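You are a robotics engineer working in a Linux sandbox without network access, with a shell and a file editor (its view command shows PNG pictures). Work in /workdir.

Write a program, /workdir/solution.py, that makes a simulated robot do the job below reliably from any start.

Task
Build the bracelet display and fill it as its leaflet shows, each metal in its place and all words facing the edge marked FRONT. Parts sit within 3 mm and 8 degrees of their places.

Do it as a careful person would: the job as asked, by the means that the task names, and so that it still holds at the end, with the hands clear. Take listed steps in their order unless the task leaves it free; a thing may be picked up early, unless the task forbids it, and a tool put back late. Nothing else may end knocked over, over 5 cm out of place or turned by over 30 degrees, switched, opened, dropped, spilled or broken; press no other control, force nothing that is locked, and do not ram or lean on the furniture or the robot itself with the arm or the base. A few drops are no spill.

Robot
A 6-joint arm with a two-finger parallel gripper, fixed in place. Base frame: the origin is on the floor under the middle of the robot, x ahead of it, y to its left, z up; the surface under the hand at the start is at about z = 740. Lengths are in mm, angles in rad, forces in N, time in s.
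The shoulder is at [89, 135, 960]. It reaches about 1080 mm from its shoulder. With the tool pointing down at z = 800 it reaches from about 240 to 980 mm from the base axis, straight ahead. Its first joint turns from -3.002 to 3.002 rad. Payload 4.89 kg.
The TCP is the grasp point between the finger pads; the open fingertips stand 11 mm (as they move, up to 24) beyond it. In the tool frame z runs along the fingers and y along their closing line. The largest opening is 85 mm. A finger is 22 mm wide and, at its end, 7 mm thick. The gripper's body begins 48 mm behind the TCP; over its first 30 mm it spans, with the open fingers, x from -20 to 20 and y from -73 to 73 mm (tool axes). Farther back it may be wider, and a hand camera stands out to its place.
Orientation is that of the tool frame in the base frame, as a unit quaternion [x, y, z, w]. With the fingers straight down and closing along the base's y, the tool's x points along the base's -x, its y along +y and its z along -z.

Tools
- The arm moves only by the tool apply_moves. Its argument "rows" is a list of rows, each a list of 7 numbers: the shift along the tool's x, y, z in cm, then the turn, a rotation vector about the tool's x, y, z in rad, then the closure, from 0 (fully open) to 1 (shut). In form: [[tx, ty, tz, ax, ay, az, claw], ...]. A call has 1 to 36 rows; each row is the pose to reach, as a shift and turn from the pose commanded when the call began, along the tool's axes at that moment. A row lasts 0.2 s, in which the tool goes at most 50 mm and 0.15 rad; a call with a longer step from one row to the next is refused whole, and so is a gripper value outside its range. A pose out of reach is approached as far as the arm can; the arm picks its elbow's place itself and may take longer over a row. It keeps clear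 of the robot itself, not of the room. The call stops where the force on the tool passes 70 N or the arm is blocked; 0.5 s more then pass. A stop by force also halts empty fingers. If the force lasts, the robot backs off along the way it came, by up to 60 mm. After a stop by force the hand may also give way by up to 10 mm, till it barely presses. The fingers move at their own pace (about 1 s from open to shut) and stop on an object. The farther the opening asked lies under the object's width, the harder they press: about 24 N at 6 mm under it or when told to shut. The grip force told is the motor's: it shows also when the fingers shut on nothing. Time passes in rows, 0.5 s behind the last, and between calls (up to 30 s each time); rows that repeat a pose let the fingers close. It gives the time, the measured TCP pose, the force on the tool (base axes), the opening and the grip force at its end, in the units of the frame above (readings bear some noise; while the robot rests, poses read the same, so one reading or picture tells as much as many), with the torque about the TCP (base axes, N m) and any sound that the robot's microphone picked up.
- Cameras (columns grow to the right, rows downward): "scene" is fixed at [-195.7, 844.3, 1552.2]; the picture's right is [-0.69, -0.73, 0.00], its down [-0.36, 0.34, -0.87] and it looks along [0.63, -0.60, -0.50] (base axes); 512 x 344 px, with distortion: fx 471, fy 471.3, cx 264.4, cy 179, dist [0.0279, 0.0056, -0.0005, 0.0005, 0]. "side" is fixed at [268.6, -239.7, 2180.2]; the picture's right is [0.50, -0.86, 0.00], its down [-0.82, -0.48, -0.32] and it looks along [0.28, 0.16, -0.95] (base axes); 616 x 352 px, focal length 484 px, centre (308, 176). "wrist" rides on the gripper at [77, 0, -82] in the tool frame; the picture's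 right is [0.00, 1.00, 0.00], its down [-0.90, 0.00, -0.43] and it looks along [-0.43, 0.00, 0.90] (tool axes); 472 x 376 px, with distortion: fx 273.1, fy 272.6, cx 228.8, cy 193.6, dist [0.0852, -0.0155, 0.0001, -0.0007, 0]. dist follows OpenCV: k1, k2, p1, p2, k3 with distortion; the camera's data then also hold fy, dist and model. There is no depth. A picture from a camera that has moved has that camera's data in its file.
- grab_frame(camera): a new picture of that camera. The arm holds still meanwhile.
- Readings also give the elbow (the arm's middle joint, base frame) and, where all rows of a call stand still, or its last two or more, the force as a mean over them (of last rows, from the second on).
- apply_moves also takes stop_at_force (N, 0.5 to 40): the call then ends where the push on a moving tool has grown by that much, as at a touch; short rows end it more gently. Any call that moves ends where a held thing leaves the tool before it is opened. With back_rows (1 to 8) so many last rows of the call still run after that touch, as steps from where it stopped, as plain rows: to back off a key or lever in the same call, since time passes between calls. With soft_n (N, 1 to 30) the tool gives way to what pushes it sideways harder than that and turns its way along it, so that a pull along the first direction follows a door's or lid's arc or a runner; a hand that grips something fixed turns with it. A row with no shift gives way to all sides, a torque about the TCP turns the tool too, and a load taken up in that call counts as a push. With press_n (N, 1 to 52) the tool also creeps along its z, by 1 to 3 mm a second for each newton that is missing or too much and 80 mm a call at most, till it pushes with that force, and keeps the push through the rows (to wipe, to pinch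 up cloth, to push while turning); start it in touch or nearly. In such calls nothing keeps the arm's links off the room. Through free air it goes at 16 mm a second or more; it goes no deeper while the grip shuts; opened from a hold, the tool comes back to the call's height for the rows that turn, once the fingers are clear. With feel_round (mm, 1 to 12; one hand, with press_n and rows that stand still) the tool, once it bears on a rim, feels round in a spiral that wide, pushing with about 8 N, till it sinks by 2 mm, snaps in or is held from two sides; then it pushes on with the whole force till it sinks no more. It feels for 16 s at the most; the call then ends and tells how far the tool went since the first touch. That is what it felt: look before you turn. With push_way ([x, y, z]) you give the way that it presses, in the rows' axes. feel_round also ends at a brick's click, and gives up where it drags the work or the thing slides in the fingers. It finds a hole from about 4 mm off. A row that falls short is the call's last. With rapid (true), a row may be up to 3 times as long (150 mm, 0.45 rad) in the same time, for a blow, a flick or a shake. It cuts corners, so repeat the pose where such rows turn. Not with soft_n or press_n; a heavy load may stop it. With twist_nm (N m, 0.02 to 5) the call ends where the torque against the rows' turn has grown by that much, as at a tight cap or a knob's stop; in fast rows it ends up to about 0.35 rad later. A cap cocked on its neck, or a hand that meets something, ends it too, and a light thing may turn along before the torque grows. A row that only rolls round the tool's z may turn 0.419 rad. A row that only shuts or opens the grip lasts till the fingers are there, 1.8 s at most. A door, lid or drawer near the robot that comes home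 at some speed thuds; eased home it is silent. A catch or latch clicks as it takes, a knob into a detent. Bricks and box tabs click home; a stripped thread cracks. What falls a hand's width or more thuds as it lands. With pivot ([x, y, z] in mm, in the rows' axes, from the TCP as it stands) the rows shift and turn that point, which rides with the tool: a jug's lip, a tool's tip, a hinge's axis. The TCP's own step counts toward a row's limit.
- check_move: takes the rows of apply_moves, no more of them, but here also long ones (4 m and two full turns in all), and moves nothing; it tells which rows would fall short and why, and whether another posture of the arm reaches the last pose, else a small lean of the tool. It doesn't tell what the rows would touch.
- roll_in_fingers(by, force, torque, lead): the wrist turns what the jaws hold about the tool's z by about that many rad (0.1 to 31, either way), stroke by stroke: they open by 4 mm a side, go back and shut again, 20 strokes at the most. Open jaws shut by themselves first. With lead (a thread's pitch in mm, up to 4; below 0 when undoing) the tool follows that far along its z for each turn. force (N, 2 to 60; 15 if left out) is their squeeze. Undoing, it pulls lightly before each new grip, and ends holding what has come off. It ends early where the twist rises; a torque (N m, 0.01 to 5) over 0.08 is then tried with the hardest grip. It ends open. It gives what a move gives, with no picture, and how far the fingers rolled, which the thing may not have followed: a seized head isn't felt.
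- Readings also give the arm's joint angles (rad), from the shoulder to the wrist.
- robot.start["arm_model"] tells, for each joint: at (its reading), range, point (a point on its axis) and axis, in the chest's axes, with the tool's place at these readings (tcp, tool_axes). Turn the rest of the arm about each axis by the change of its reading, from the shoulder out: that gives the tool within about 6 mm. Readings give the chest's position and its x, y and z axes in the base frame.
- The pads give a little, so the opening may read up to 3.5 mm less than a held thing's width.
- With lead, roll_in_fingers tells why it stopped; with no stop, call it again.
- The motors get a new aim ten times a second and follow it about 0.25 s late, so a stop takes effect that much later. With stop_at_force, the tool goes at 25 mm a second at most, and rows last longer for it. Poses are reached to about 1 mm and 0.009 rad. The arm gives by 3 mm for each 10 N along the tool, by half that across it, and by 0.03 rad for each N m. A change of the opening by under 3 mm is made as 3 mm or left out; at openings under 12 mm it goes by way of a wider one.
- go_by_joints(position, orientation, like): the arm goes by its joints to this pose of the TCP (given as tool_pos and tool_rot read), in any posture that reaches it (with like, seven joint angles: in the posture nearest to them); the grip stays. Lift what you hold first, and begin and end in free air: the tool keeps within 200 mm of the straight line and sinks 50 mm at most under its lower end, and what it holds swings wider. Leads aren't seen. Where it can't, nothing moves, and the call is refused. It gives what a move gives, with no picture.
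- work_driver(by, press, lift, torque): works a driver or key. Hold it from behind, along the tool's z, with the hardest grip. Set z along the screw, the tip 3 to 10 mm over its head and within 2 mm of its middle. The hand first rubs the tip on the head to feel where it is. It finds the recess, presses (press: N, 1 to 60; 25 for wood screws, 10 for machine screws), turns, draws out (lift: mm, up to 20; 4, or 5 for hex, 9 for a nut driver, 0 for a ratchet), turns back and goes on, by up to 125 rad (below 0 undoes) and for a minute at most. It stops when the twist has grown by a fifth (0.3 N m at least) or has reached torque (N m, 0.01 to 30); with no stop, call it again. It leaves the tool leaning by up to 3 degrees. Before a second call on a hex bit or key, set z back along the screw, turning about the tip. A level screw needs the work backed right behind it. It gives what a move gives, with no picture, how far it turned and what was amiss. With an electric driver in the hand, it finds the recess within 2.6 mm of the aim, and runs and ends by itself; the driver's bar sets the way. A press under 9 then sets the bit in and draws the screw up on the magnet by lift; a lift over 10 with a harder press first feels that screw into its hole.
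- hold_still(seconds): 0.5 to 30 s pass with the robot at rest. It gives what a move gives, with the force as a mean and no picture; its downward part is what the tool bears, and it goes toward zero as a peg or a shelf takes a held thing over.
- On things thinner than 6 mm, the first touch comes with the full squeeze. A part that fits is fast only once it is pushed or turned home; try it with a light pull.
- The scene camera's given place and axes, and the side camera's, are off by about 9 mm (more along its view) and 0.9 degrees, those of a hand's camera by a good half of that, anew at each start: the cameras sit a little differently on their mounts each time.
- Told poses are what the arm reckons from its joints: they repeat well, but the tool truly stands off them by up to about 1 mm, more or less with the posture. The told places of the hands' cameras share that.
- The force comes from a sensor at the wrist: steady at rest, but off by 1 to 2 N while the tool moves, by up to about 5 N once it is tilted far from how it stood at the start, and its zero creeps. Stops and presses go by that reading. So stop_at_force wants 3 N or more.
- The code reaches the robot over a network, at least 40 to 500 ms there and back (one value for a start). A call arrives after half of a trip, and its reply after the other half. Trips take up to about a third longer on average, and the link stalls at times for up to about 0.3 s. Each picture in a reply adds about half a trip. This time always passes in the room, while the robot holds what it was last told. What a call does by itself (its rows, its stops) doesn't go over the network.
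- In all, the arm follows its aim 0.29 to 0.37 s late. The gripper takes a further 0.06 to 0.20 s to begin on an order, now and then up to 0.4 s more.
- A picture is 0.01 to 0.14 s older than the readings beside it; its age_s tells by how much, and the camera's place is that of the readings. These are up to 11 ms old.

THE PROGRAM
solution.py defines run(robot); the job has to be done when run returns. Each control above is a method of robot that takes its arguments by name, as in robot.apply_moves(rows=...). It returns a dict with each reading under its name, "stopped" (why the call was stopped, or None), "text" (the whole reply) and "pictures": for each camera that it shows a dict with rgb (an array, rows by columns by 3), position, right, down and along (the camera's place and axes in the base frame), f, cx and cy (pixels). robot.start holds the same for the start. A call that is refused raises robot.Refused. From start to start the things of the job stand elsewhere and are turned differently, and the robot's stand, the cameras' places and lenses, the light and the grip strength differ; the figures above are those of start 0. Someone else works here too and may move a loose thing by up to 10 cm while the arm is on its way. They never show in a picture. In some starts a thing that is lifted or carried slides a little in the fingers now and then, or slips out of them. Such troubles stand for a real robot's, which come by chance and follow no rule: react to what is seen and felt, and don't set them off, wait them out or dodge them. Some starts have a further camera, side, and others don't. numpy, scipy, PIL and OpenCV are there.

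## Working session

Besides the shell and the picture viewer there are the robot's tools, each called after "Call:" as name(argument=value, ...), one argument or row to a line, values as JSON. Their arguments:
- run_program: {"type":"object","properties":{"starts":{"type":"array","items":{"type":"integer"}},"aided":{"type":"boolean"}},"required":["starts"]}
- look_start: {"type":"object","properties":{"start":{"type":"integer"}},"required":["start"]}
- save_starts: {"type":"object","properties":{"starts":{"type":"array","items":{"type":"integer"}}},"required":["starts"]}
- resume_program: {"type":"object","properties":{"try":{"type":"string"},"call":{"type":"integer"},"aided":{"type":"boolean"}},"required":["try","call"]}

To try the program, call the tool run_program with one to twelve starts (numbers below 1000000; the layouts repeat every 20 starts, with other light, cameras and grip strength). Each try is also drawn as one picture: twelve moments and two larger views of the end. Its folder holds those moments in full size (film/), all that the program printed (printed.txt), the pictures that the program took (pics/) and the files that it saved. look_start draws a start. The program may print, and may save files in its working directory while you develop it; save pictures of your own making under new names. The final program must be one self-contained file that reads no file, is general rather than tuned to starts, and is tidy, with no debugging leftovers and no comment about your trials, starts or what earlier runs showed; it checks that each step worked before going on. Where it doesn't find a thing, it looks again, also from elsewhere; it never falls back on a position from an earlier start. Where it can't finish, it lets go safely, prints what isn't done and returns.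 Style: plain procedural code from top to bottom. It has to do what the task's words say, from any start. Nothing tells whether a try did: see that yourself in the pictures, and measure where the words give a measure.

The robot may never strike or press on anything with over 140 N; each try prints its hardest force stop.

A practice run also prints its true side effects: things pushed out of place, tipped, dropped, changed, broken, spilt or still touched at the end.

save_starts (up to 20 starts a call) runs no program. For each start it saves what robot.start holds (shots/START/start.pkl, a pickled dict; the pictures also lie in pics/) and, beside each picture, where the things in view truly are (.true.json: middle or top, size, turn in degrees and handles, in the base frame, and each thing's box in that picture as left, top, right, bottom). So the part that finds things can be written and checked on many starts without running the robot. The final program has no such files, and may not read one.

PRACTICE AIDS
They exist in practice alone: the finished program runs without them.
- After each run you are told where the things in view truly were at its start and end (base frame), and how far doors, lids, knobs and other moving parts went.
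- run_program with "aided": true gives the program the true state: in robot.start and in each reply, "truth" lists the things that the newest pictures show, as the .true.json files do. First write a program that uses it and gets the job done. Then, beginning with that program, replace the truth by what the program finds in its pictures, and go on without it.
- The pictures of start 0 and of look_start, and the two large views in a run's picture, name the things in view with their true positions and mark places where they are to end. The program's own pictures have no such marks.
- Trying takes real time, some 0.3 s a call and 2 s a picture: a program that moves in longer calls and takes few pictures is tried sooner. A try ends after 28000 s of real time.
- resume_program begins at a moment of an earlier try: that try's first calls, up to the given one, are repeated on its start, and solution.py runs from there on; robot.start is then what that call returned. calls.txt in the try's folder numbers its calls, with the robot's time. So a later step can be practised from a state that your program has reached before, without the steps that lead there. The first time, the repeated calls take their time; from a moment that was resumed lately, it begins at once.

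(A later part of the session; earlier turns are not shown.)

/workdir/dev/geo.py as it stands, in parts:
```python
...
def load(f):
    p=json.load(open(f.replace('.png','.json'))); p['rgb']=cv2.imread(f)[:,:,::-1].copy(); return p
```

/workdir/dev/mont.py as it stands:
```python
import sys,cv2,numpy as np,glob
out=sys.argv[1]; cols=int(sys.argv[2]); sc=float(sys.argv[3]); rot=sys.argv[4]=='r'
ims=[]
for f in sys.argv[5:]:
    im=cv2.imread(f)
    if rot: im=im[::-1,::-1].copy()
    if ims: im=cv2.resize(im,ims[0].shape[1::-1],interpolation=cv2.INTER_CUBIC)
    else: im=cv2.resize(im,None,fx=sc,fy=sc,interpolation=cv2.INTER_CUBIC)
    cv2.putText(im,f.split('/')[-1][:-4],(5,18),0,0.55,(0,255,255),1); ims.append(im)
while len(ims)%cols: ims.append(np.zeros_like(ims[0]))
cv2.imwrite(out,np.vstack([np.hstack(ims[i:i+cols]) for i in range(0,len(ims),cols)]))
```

View /workdir/pics/a.png

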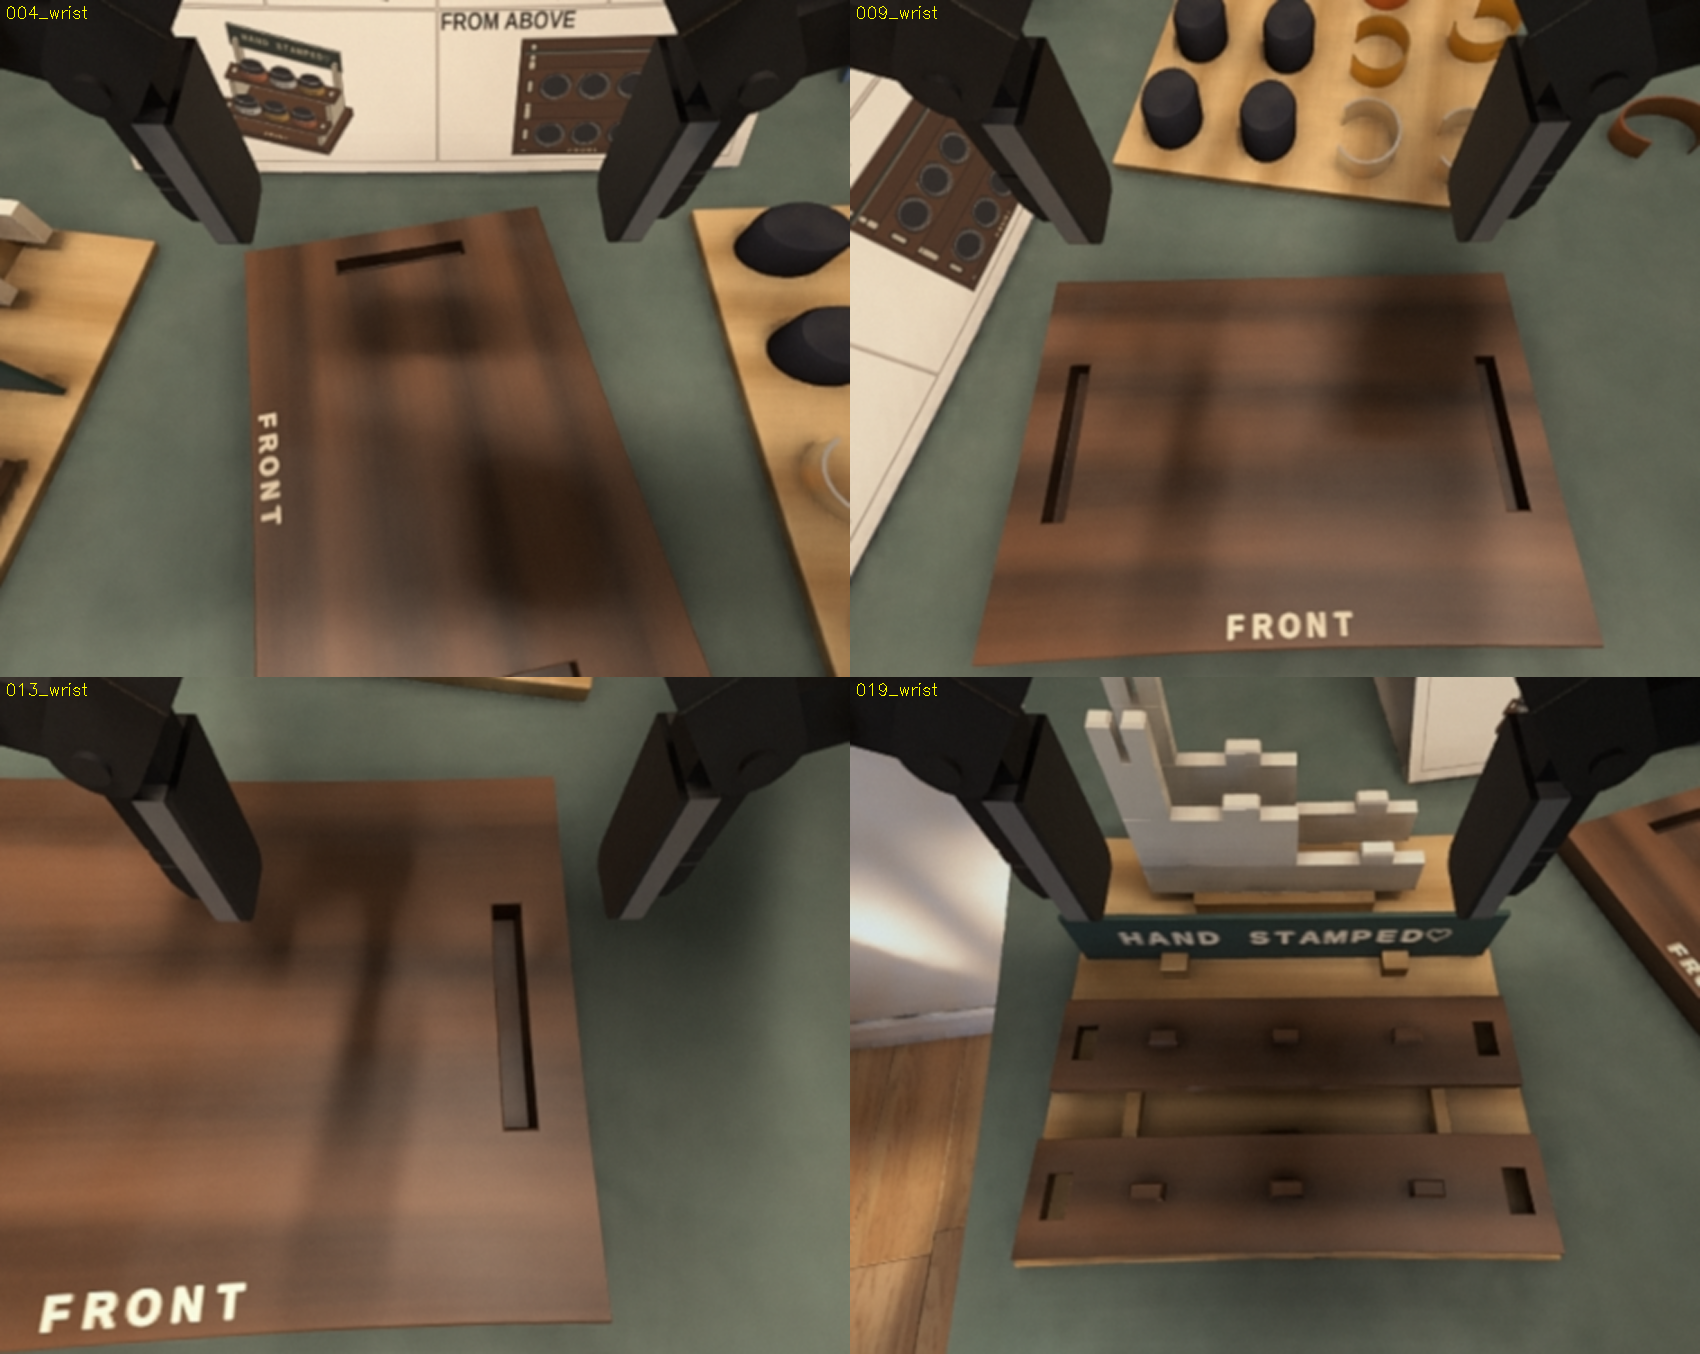

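View /workdir/pics/b.png

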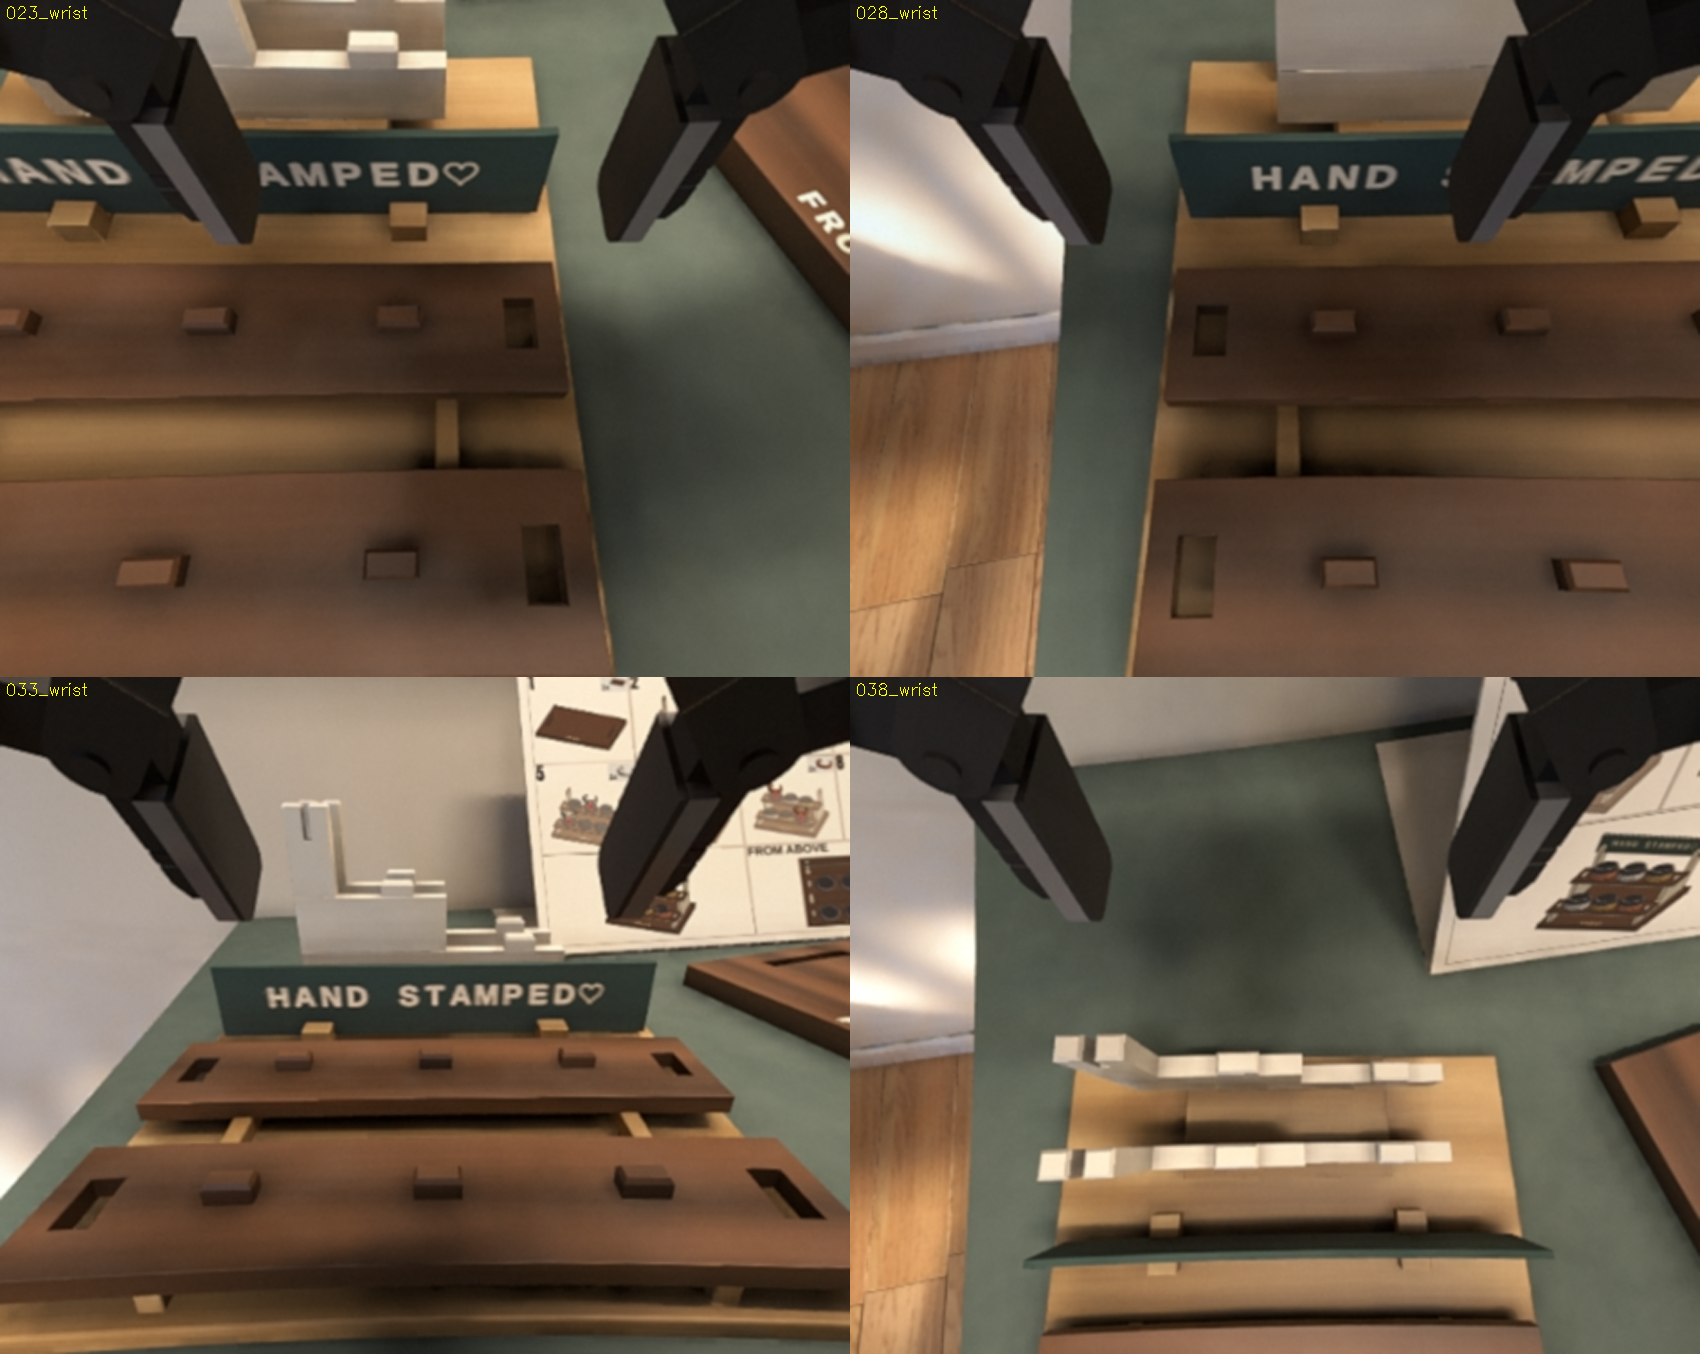

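View /workdir/pics/c.png

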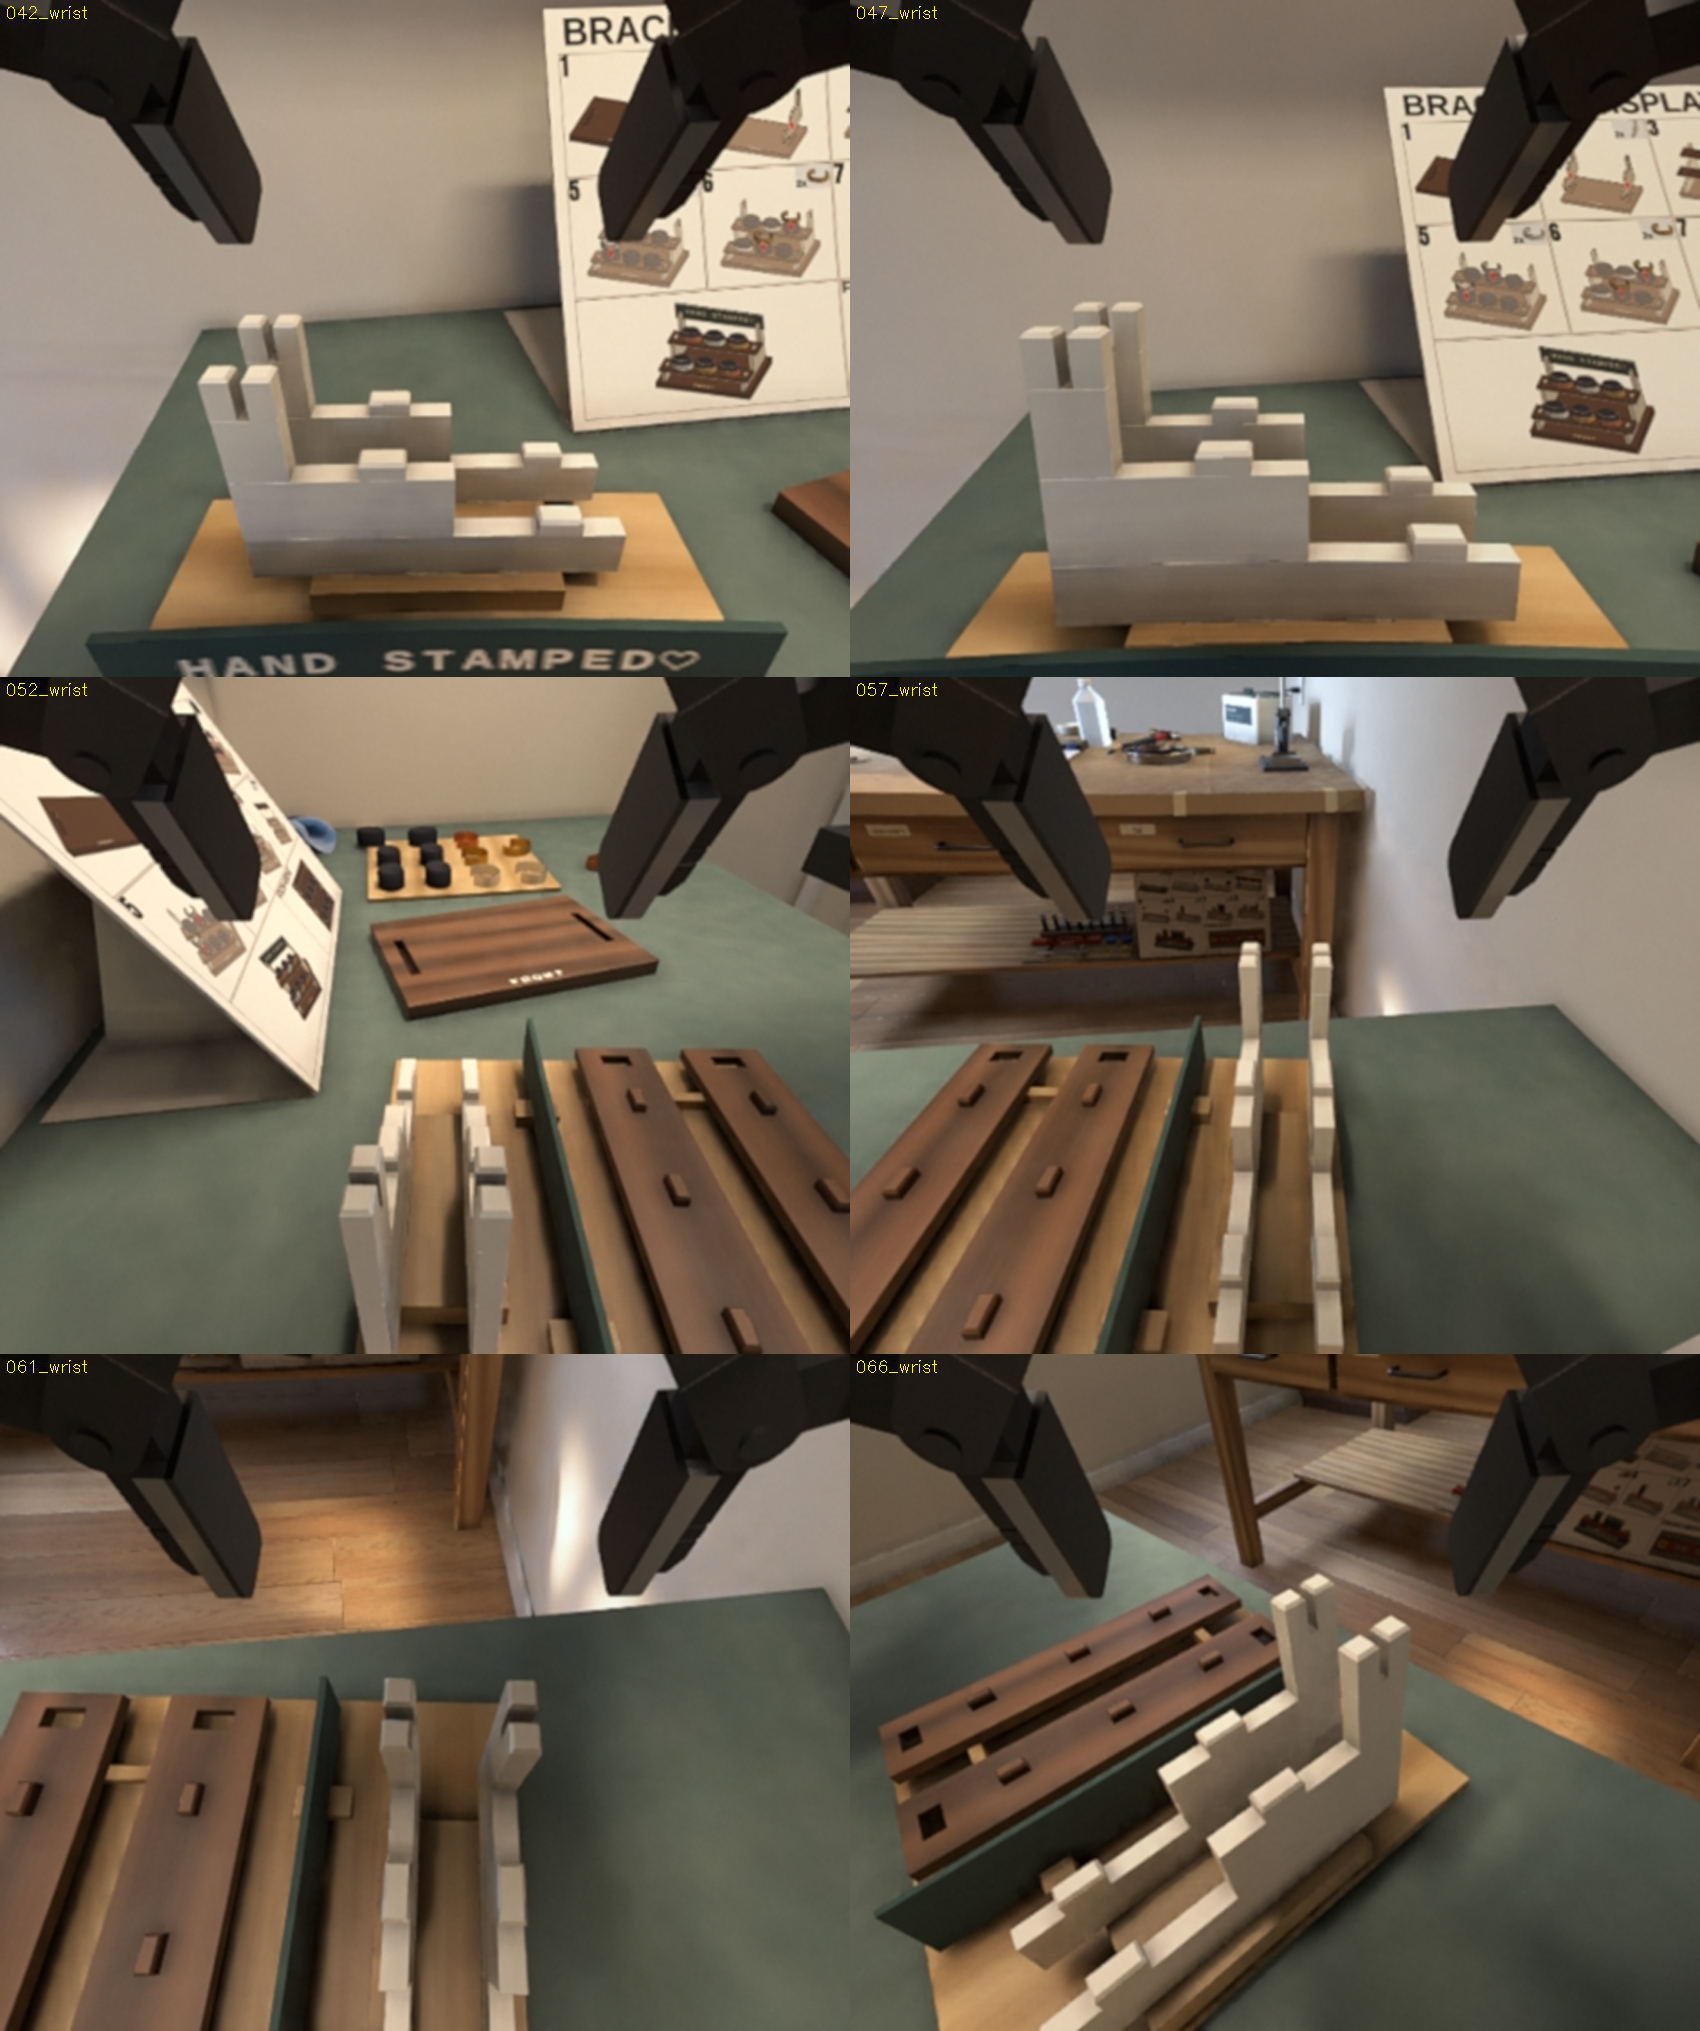

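```bash
cd /workdir; cat > dev/base.py <<'EOF'
import numpy as np, cv2, pickle
from scipy.spatial.transform import Rotation as Rot
CAM=np.array([77.,0,-82])
DOWN=Rot.from_quat([0,1,0,0])
class S: pass
LOG=[]
def init(robot):
    S.r=robot; S.last=robot.start; S.claw=0.0
def pos(): return np.array(S.last['tool_pos'],float)
def rot(): return Rot.from_quat(S.last['tool_rot'])
def wrap(a): return (a+180)%360-180
def Rz(a): return Rot.from_euler('z',a,degrees=True)
def down(yaw,tilt=0.0):
    return Rz(yaw)*Rot.from_euler('y',-tilt,degrees=True)*DOWN
def heading(p):
    x,y=p[0]-60,p[1]; return np.degrees(np.arctan2(y,x)-np.arcsin(133/np.hypot(x,y)))
def split(R):
    q=(R*DOWN.inv()).as_quat(); yaw=np.degrees(2*np.arctan2(q[2],q[3]))
    return yaw,(Rz(-yaw)*R*DOWN.inv()).as_rotvec()
def send(rows,**kw):
    S.last=S.r.apply_moves(rows=[[float(x) for x in r] for r in rows],**kw); return S.last
def move(p=None,R=None,claw=None,step=40,astep=0.13,**kw):
    p=pos() if p is None else np.array(p,float); R=rot() if R is None else R
    if claw is not None: S.claw=claw
    while True:
        p0,R0=pos(),rot(); y0,t0=split(R0); y1,t1=split(R)
        r0,r1=wrap(y0-heading(p0)),wrap(y1-heading(p))
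        n=int(max(1,np.ceil(np.linalg.norm(p-p0)/step),np.ceil((np.radians(abs(r1-r0+heading(p)-heading(p0)))+np.linalg.norm(t1-t0))/astep*1.1)))
        m=min(n,36); rows=[]
        for k in range(1,m+1):
            s=k/n; q=p0+(p-p0)*s; Q=Rz(heading(q)+r0+(r1-r0)*s)*Rot.from_rotvec(t0+(t1-t0)*s)*DOWN
            rows.append([*(R0.inv().apply(q-p0)/10),*(R0.inv()*Q).as_rotvec(),S.claw])
        o=send(rows,**kw)
        if o['stopped']: print('stopped',o['stopped']); return o
        if m==n: return o
def snap(tag='',cam='wrist'):
    g=S.r.grab_frame(camera=cam)['pictures'][cam]
    LOG.append(dict(tag=tag,pic=g,p=pos(),q=np.array(S.last['tool_rot']),w=S.last['grip_width'],j=S.last['joint angles']))
    return g
def lookat(t,yaw,tilt,d,up=12,tag='',safe=960):
    R=down(yaw,tilt)
    a=R.apply([-np.sin(np.radians(25.5+up)),0,np.cos(np.radians(25.5+up))]) if False else R.apply([-np.sin(np.radians(25.5-up)),0,np.cos(np.radians(25.5-up))])
    p=np.array(t)-a*d-R.apply(CAM)
    if safe:
        move([*pos()[:2],max(pos()[2],safe)]); move([p[0],p[1],max(p[2],safe)],R)
    r=move(p,R)
    print(tag,np.round(pos()-p,1),np.round((rot()*R.inv()).as_rotvec(),4))
    return snap(tag)
def dump(): pickle.dump(LOG,open('log.pkl','wb'))
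EOF
cat dev/base.py > solution.py; cat >> solution.py <<'EOF'
def run(robot):
    init(robot)
    lookat([680,-325,760],0,0,280,tag='board')
    lookat([610,-280,760],0,-10,150,tag='cuffs',safe=0)
    lookat([740,-280,760],0,-10,160,tag='formers',safe=0)
    lookat([573,-235,760],0,50,150,tag='cuffs',safe=0)
    lookat([643,-325,760],-90,-10,150,tag='cuffs',safe=0)
    lookat([715,-235,760],-90,50,170,tag='formers',safe=900)
    for yaw,tilt,d in [(0,0,300),(-90,0,260),(-170,0,300),(90,0,260),(90,25,280),(0,-20,300),(0,25,300),(-90,25,280)]:
        lookat([667,-17,758],yaw,tilt,d,tag='plinth',safe=900)
    move([667,-17,850],down(0)); t=pos(); print(S.last['text'])
    for i in range(3): print(robot.hold_still(seconds=0.5)['tool_pos'],end=' ')
    print()
    for d in [(0.3,0,0),(0.3,0,0),(-0.3,0,0),(-0.3,0,0),(0,0.5,0),(0,0.5,0),(0,-0.5,0),(0,-0.5,0),(0,0,0),(0,0,0),(2,0,0),(-2,0,0),(0,2,0),(0,-2,0),(0,0,-20),(0,0,20)]:
        p0=pos(); send([[-d[0]/10,d[1]/10,-d[2]/10,0,0,0,0]]); print(d,np.round(pos()-p0,1),S.last['tool_rot'],S.last['force'])
    for c in [0.2,0.4,0.6,0.8,1.0]:
        send([[0,0,0,0,0,0,c]]); print(c,S.last['grip_width'],S.last['finger_force'],S.last['time']); snap('claw')
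    dump()
EOF
```

```text
(no output)
```

Call:
run_program(
  starts=[0],
)

```text
start 0: the program ran to its end; ended at 104 s after 79 calls; force stops 0; side effects: none; picture: runs/005_start0/film.png
truly, at the start (base frame, mm): display plinth middle [667.0, -17.0, 749.0], turned -169.0 degrees; stepped side middle [758.0, 305.0, 815.0], turned -8.0 degrees; cuff former middle [715.0, -235.0, 761.0], turned -90.0 degrees; aluminium wide cuff middle [573.0, -235.0, 755.0], turned -90.0 degrees; stepped side middle [799.0, 299.0, 815.0], turned -8.0 degrees; cuff former middle [715.0, -325.0, 761.0], turned -90.0 degrees; brass wide cuff middle [563.0, -359.0, 755.0], turned -123.0 degrees; cuff former middle [720.0, -432.0, 761.0], turned 9.0 degrees; cuff former middle [813.0, -447.0, 761.0], turned -25.0 degrees; display step middle [647.0, 319.0, 766.0], turned -98.0 degrees; cuff former middle [785.0, -235.0, 761.0], turned -90.0 degrees; copper wide cuff middle [643.0, -415.0, 755.0], turned -90.0 degrees; display step middle [567.0, 330.0, 766.0], turned -98.0 degrees; cuff former middle [785.0, -325.0, 761.0], turned -90.0 degrees; aluminium wide cuff middle [643.0, -235.0, 755.0], turned -90.0 degrees; brass wide cuff middle [643.0, -325.0, 755.0], turned -90.0 degrees
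truly, at the end (base frame, mm): display plinth middle [667.0, -17.0, 749.0], turned -169.0 degrees; stepped side middle [758.0, 305.0, 815.0], turned -8.0 degrees; cuff former middle [715.0, -235.0, 761.0], turned -90.0 degrees; aluminium wide cuff middle [573.0, -235.0, 755.0], turned -90.0 degrees; stepped side middle [799.0, 299.0, 815.0], turned -8.0 degrees; cuff former middle [715.0, -325.0, 761.0], turned -90.0 degrees; brass wide cuff middle [563.0, -359.0, 755.0], turned -123.0 degrees; cuff former middle [720.0, -432.0, 761.0], turned 9.0 degrees; cuff former middle [813.0, -447.0, 761.0], turned -25.0 degrees; display step middle [647.0, 319.0, 766.0], turned -98.0 degrees; cuff former middle [785.0, -235.0, 761.0], turned -90.0 degrees; copper wide cuff middle [643.0, -415.0, 755.0], turned -90.0 degrees; display step middle [567.0, 330.0, 766.0], turned -98.0 degrees; cuff former middle [785.0, -325.0, 761.0], turned -90.0 degrees; aluminium wide cuff middle [643.0, -235.0, 755.0], turned -90.0 degrees; brass wide cuff middle [643.0, -325.0, 755.0], turned -90.0 degrees
board [-0.   0.  -0.6] [ 0.002 -0.004  0.006]
cuffs [-0.1  0.8  0.2] [-0.0003 -0.0003 -0.004 ]
formers [-0.   0.3  0.9] [ 0.0007 -0.0003  0.008 ]
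cuffs [ 0.9  1.  -0.5] [-0.0001  0.0035 -0.0045]
cuffs [-0.6  0.5 -0.6] [ 0.004  -0.0028 -0.0002]
formers [ 0.7  0.4 -0.4] [-0.0034 -0.0045  0.0037]
plinth [-0.2  0.2 -1. ] [ 0.004  0.002 -0.002]
plinth [-0.4  0.6  0.2] [-0.0014 -0.0014 -0.    ]
plinth [-0.6  0.1 -0.6] [-0.0002  0.002  -0.0003]
plinth [-0.5 -0.  -0.3] [-0.0028  0.     -0.0028]
plinth [ 0.4 -0.1 -1.3] [-0.0016 -0.0063  0.0087]
plinth [-0.4  0.   0.4] [-0.0056 -0.0013  0.003 ]
plinth [ 0.4 -0.1  0.3] [ 0.0048 -0.0032 -0.003 ]
plinth [-0.2 -0.2  0.2] [0.003  0.0064 0.0029]
time: 78.5
tool_pos: [667.1, -16.9, 850.3]
tool_rot: [-0.002, 1.0, 0.003, 0.003]
force: [-0.1, 0.4, 0.1]
moment: [-0.03, -0.01, 0.0]
grip_width: 85.1
finger_force: 0.1
joint angles: [-0.253, 0.459, 0.0, 1.799, 2.262, 1.564, -0.255]
elbow: [244.0, -40.1, 1340.9]
joints allow a turn about the tool's z of: [3.316, -2.793]
chest position: [-0.0, -0.0, 960.1]
chest axes: [[1.0, 0.0, 0.0], [0.0, 1.0, 0.0], [0.0, 0.0, 1.0]]
[667.1, -16.8, 850.3] [667.1, -16.8, 850.3] [667.1, -16.8, 850.3] 
(0.3, 0, 0) [0.  0.1 0. ] [0.0, 1.0, 0.003, 0.003] [0.0, 0.6, 0.0]
(0.3, 0, 0) [ 0.9 -0.8 -0.5] [0.0, 1.0, 0.003, 0.003] [0.0, 0.1, 0.4]
(-0.3, 0, 0) [0. 0. 0.] [-0.001, 1.0, 0.003, 0.003] [0.3, 0.0, 0.3]
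(-0.3, 0, 0) [-0.1  0.   0. ] [-0.001, 1.0, 0.003, 0.003] [0.3, 0.2, 0.2]
(0, 0.5, 0) [-0.7  0.9  0.2] [-0.001, 1.0, 0.003, 0.003] [0.3, 0.5, 0.1]
(0, 0.5, 0) [0. 0. 0.] [0.0, 1.0, 0.003, 0.003] [0.3, 0.4, 0.2]
(0, -0.5, 0) [0. 0. 0.] [-0.001, 1.0, 0.003, 0.003] [0.3, 0.0, 0.3]
(0, -0.5, 0) [0. 0. 0.] [-0.001, 1.0, 0.003, 0.003] [0.4, 0.1, 0.1]
(0, 0, 0) [0. 0. 0.] [-0.001, 1.0, 0.003, 0.003] [0.4, 0.2, 0.3]
(0, 0, 0) [0. 0. 0.] [-0.001, 1.0, 0.003, 0.003] [0.1, 0.2, 0.1]
(2, 0, 0) [ 2.3 -0.9 -1.1] [-0.001, 1.0, 0.003, 0.003] [0.0, 0.1, -0.1]
(-2, 0, 0) [-2.1  0.8  0.4] [-0.001, 1.0, 0.003, 0.003] [0.0, 0.3, -0.2]
(0, 2, 0) [-0.1  1.3 -0.1] [0.0, 1.0, 0.003, 0.003] [-0.1, -0.2, -0.2]
(0, -2, 0) [ 0.1 -1.3  0. ] [-0.001, 1.0, 0.003, 0.003] [0.0, -0.2, -0.3]
(0, 0, -20) [  0.3   0.1 -19.9] [-0.001, 1.0, 0.003, 0.003] [0.1, 0.1, 0.6]
(0, 0, 20) [ 0.   0.  20.1] [0.0, 1.0, -0.001, 0.001] [0.1, -0.2, -0.4]
0.2 68.5 0.1 97.8
0.4 51.2 0.0 99.3
0.6 33.9 0.2 100.7
0.8 17.3 0.0 102.2
1.0 0.0 17.8 103.7
```

```bash
cd /workdir; ls runs/005_start0; F=($(ls runs/005_start0/pics/*wrist.png)); python3 dev/mont.py pics/a.png 2 1.7 r ${F[@]:1:6};  python3 dev/mont.py pics/b.png 3 1 r ${F[@]:15:5}
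```

```text
calls.txt
film
film.png
log.pkl
pics
printed.txt
solution.py
```

View /workdir/pics/a.png

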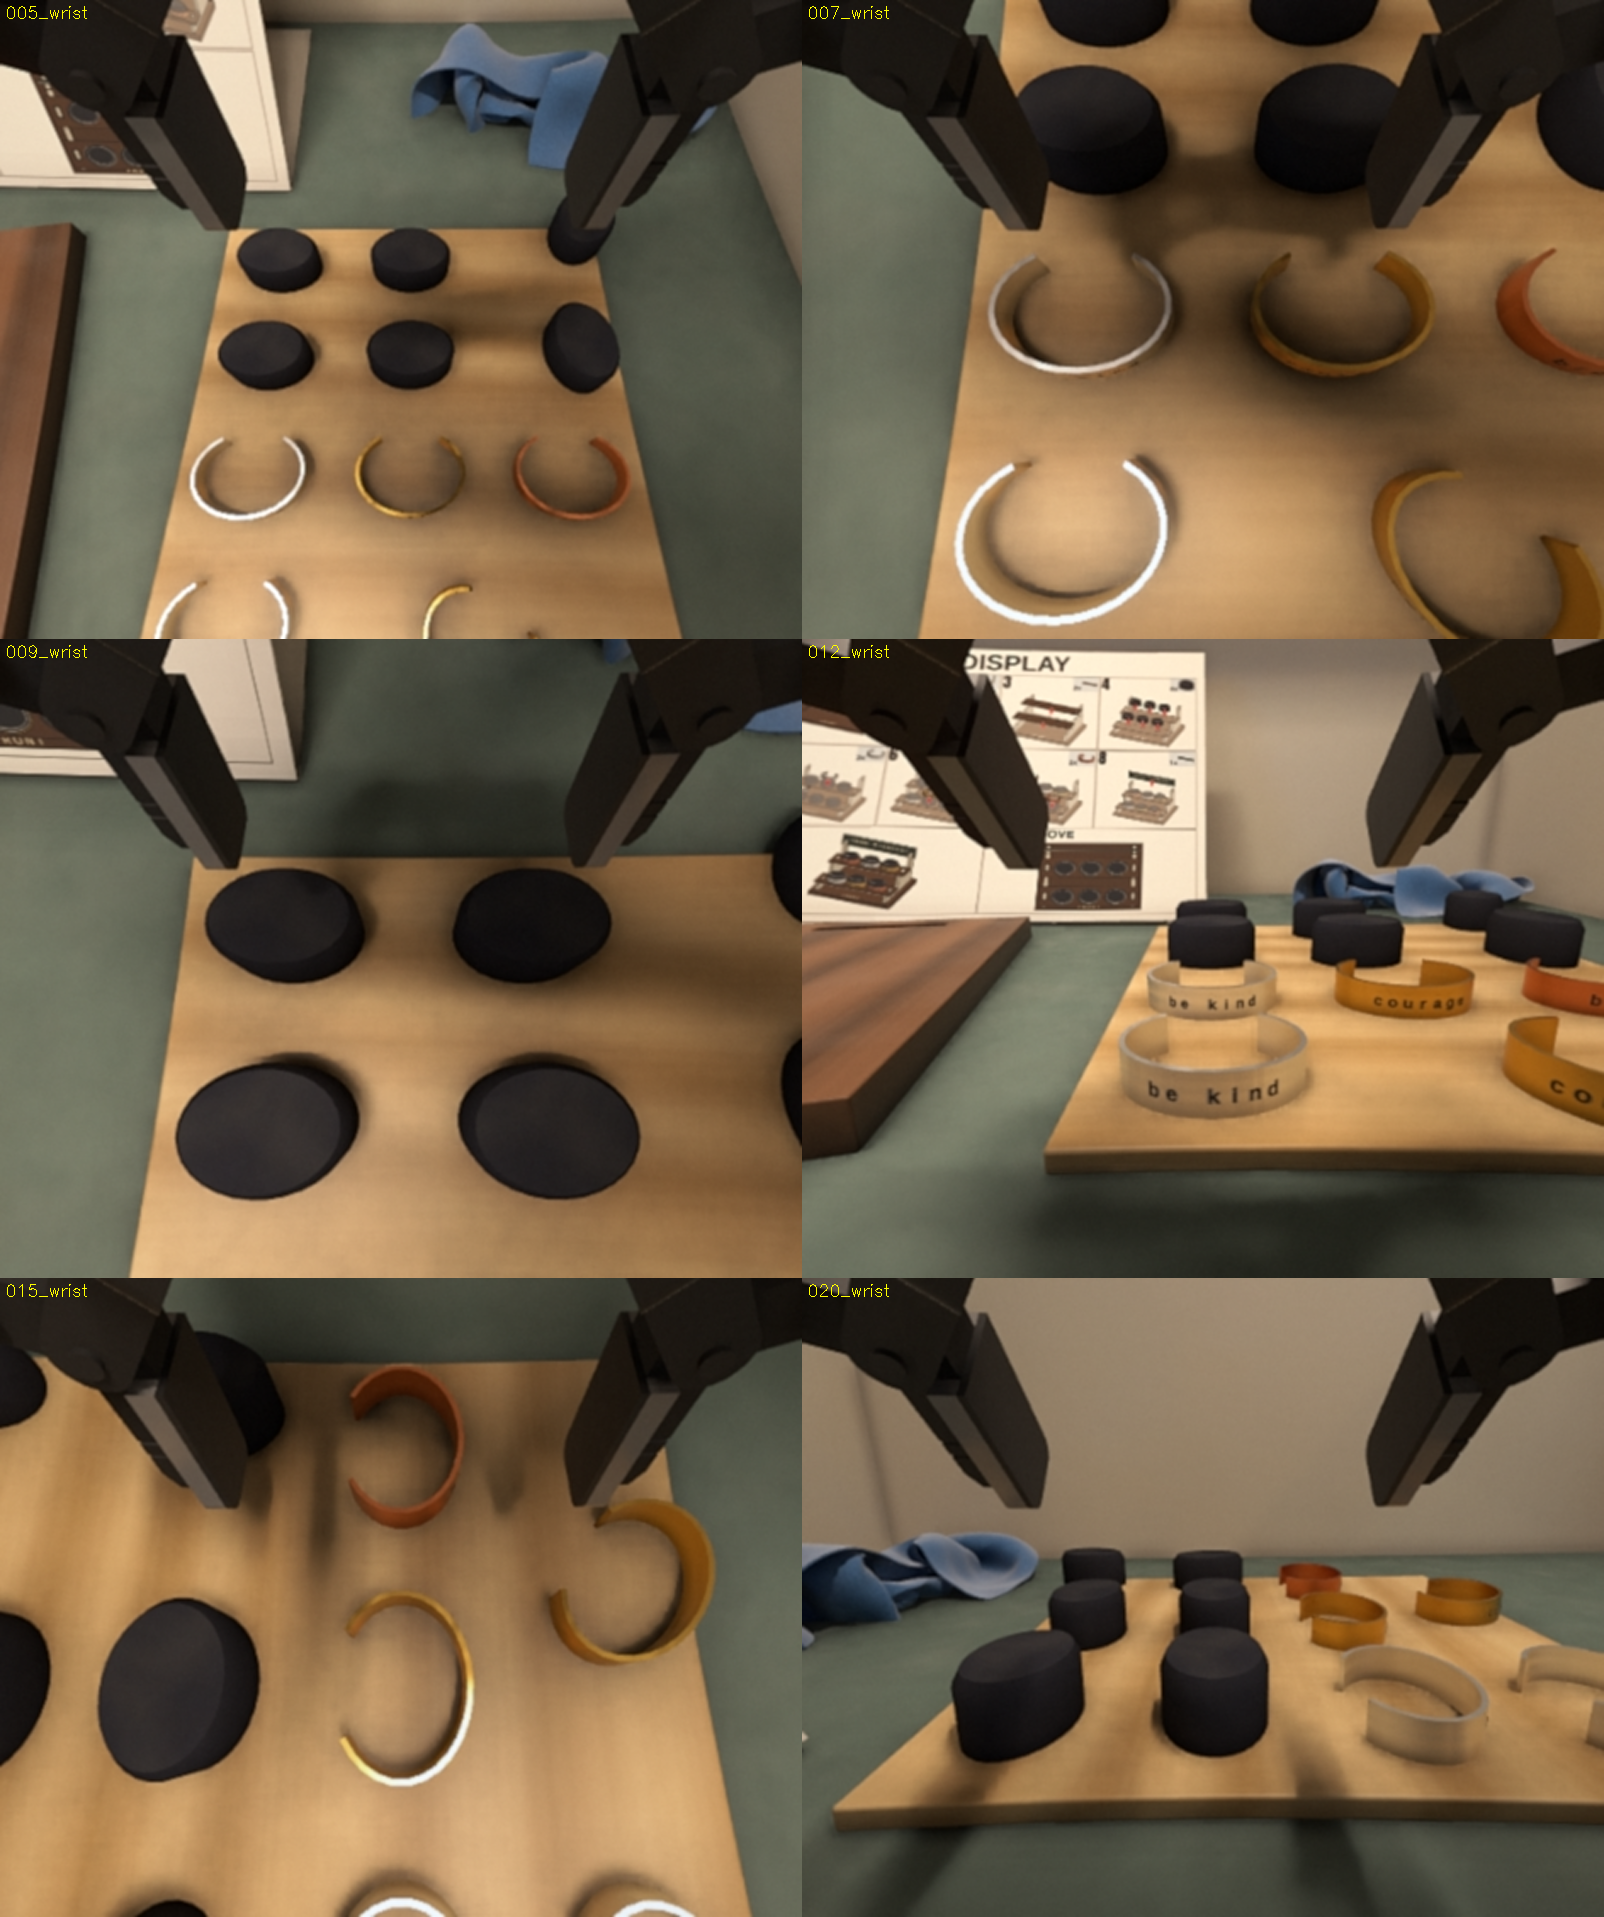

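View /workdir/pics/b.png

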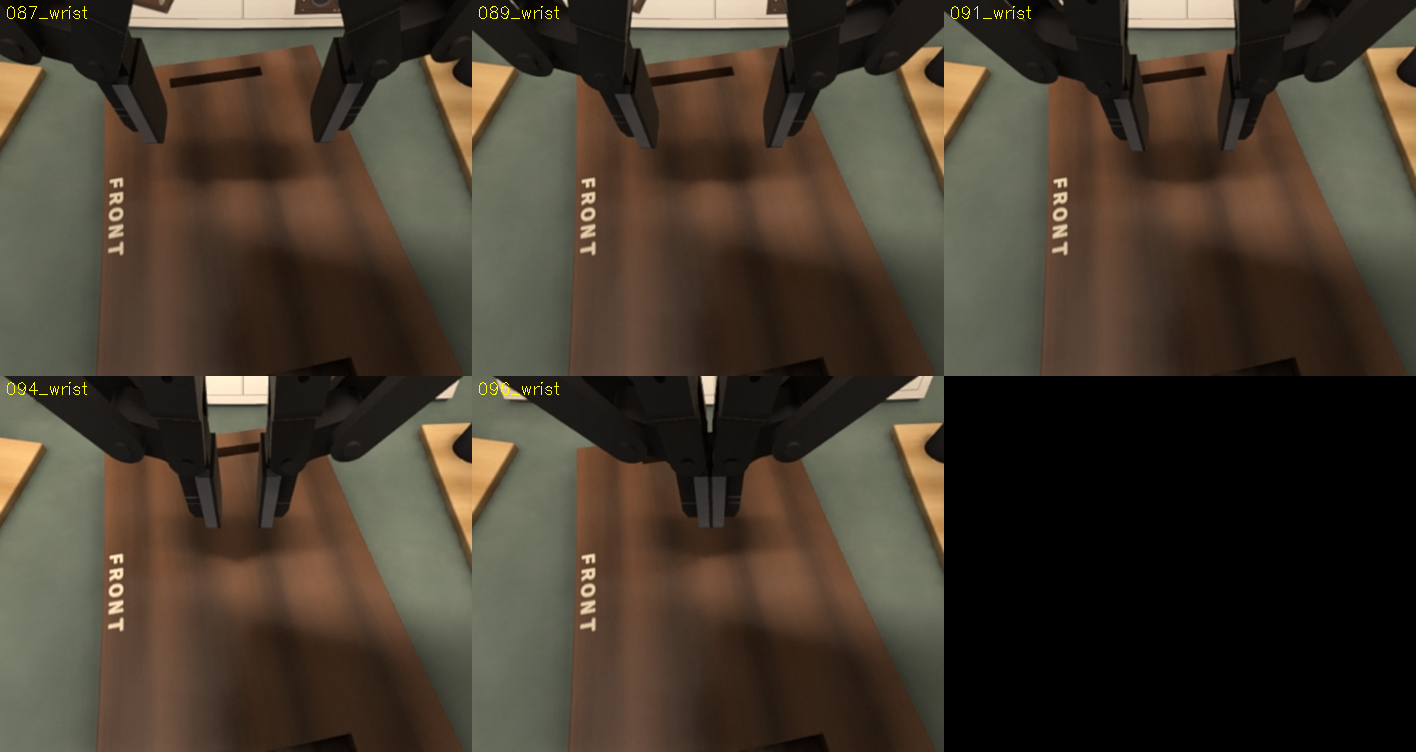

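```bash
cd /workdir; python3 -c "
import pickle,numpy as np
from scipy.spatial.transform import Rotation as Rot
np.set_printoptions(precision=4,suppress=True,linewidth=200)
def m(g,p,q):
    R=Rot.from_quat(q); C=np.array([g['right'],g['down'],g['along']]).T
    return R.inv().apply(g['position']-np.array(p)).round(1), R.inv().apply(g['right']),R.inv().apply(g['along'])
for s in range(0,20,2):
    d=pickle.load(open(f'shots/{s}/start.pkl','rb')); g=d['pictures']['wrist']; print(s,*m(g,d['tool_pos'],d['tool_rot']),g['cx'],g['cy'],g['dist'][:2])
for e in pickle.load(open('runs/005_start0/log.pkl','rb'))[::3]: print(*m(e['pic'],e['p'],e['q']),e['pic']['age_s'])
"
```

```text
0 [ 77.3  -0.4 -80.3] [-0.0018  1.      0.    ] [-0.4311 -0.0008  0.9023] 228.8 193.6 [ 0.0852 -0.0155]
2 [ 78.6  -0.9 -79.7] [0.0001 1.     0.0002] [-0.4301 -0.0002  0.9027] 228.8 193.6 [ 0.0852 -0.0155]
4 [ 77.1  -0.3 -80.3] [ 0.0002  1.     -0.0007] [-0.4309  0.0008  0.9024] 228.8 193.6 [ 0.0852 -0.0155]
6 [ 77.3  -0.7 -80.1] [0.0004 1.     0.0004] [-0.4305 -0.0002  0.9026] 228.8 193.6 [ 0.0852 -0.0155]
8 [ 77.2  -0.2 -80.1] [-0.0009  1.      0.0006] [-0.4302 -0.0009  0.9028] 228.8 193.6 [ 0.0852 -0.0155]
10 [ 77.1  -0.9 -80.2] [ 0.0014  1.     -0.002 ] [-0.43    0.0024  0.9028] 228.8 193.6 [ 0.0852 -0.0155]
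12 [ 77.2  -0.9 -80.1] [ 0.0018  1.     -0.0002] [-0.4294  0.0011  0.9031] 228.8 193.6 [ 0.0852 -0.0155]
14 [ 77.4  -0.9 -80.2] [ 0.0006  1.     -0.002 ] [-0.4301  0.0021  0.9029] 228.8 193.6 [ 0.0852 -0.0155]
16 [ 76.8  -0.6 -80.4] [-0.0006  1.      0.001 ] [-0.4309 -0.0011  0.9025] 228.8 193.6 [ 0.0852 -0.0155]
18 [ 77.1  -0.4 -80.4] [ 0.      1.     -0.0003] [-0.431   0.0002  0.9023] 228.8 193.6 [ 0.0852 -0.0155]
[ 77.3  -0.6 -80.1] [-0.002   1.     -0.0007] [-0.4311 -0.0002  0.9022] 0.084
[ 77.2  -0.7 -80.5] [-0.0019  1.      0.0007] [-0.4313 -0.0013  0.9023] 0.082
[ 77.   -0.7 -80.1] [-0.0008  1.     -0.0001] [-0.4318 -0.0002  0.9019] 0.074
[ 77.4  -1.  -80.1] [-0.0017  1.     -0.    ] [-0.4312 -0.0006  0.9023] 0.078
[ 77.2  -0.7 -80.2] [-0.0014  1.      0.0013] [-0.4313 -0.0017  0.9023] 0.093
[ 77.3  -0.3 -80.3] [-0.0027  1.      0.0002] [-0.4315 -0.0014  0.9022] 0.103
[ 77.3  -0.3 -80.3] [-0.0027  1.      0.0002] [-0.4315 -0.0014  0.9022] 0.074
```

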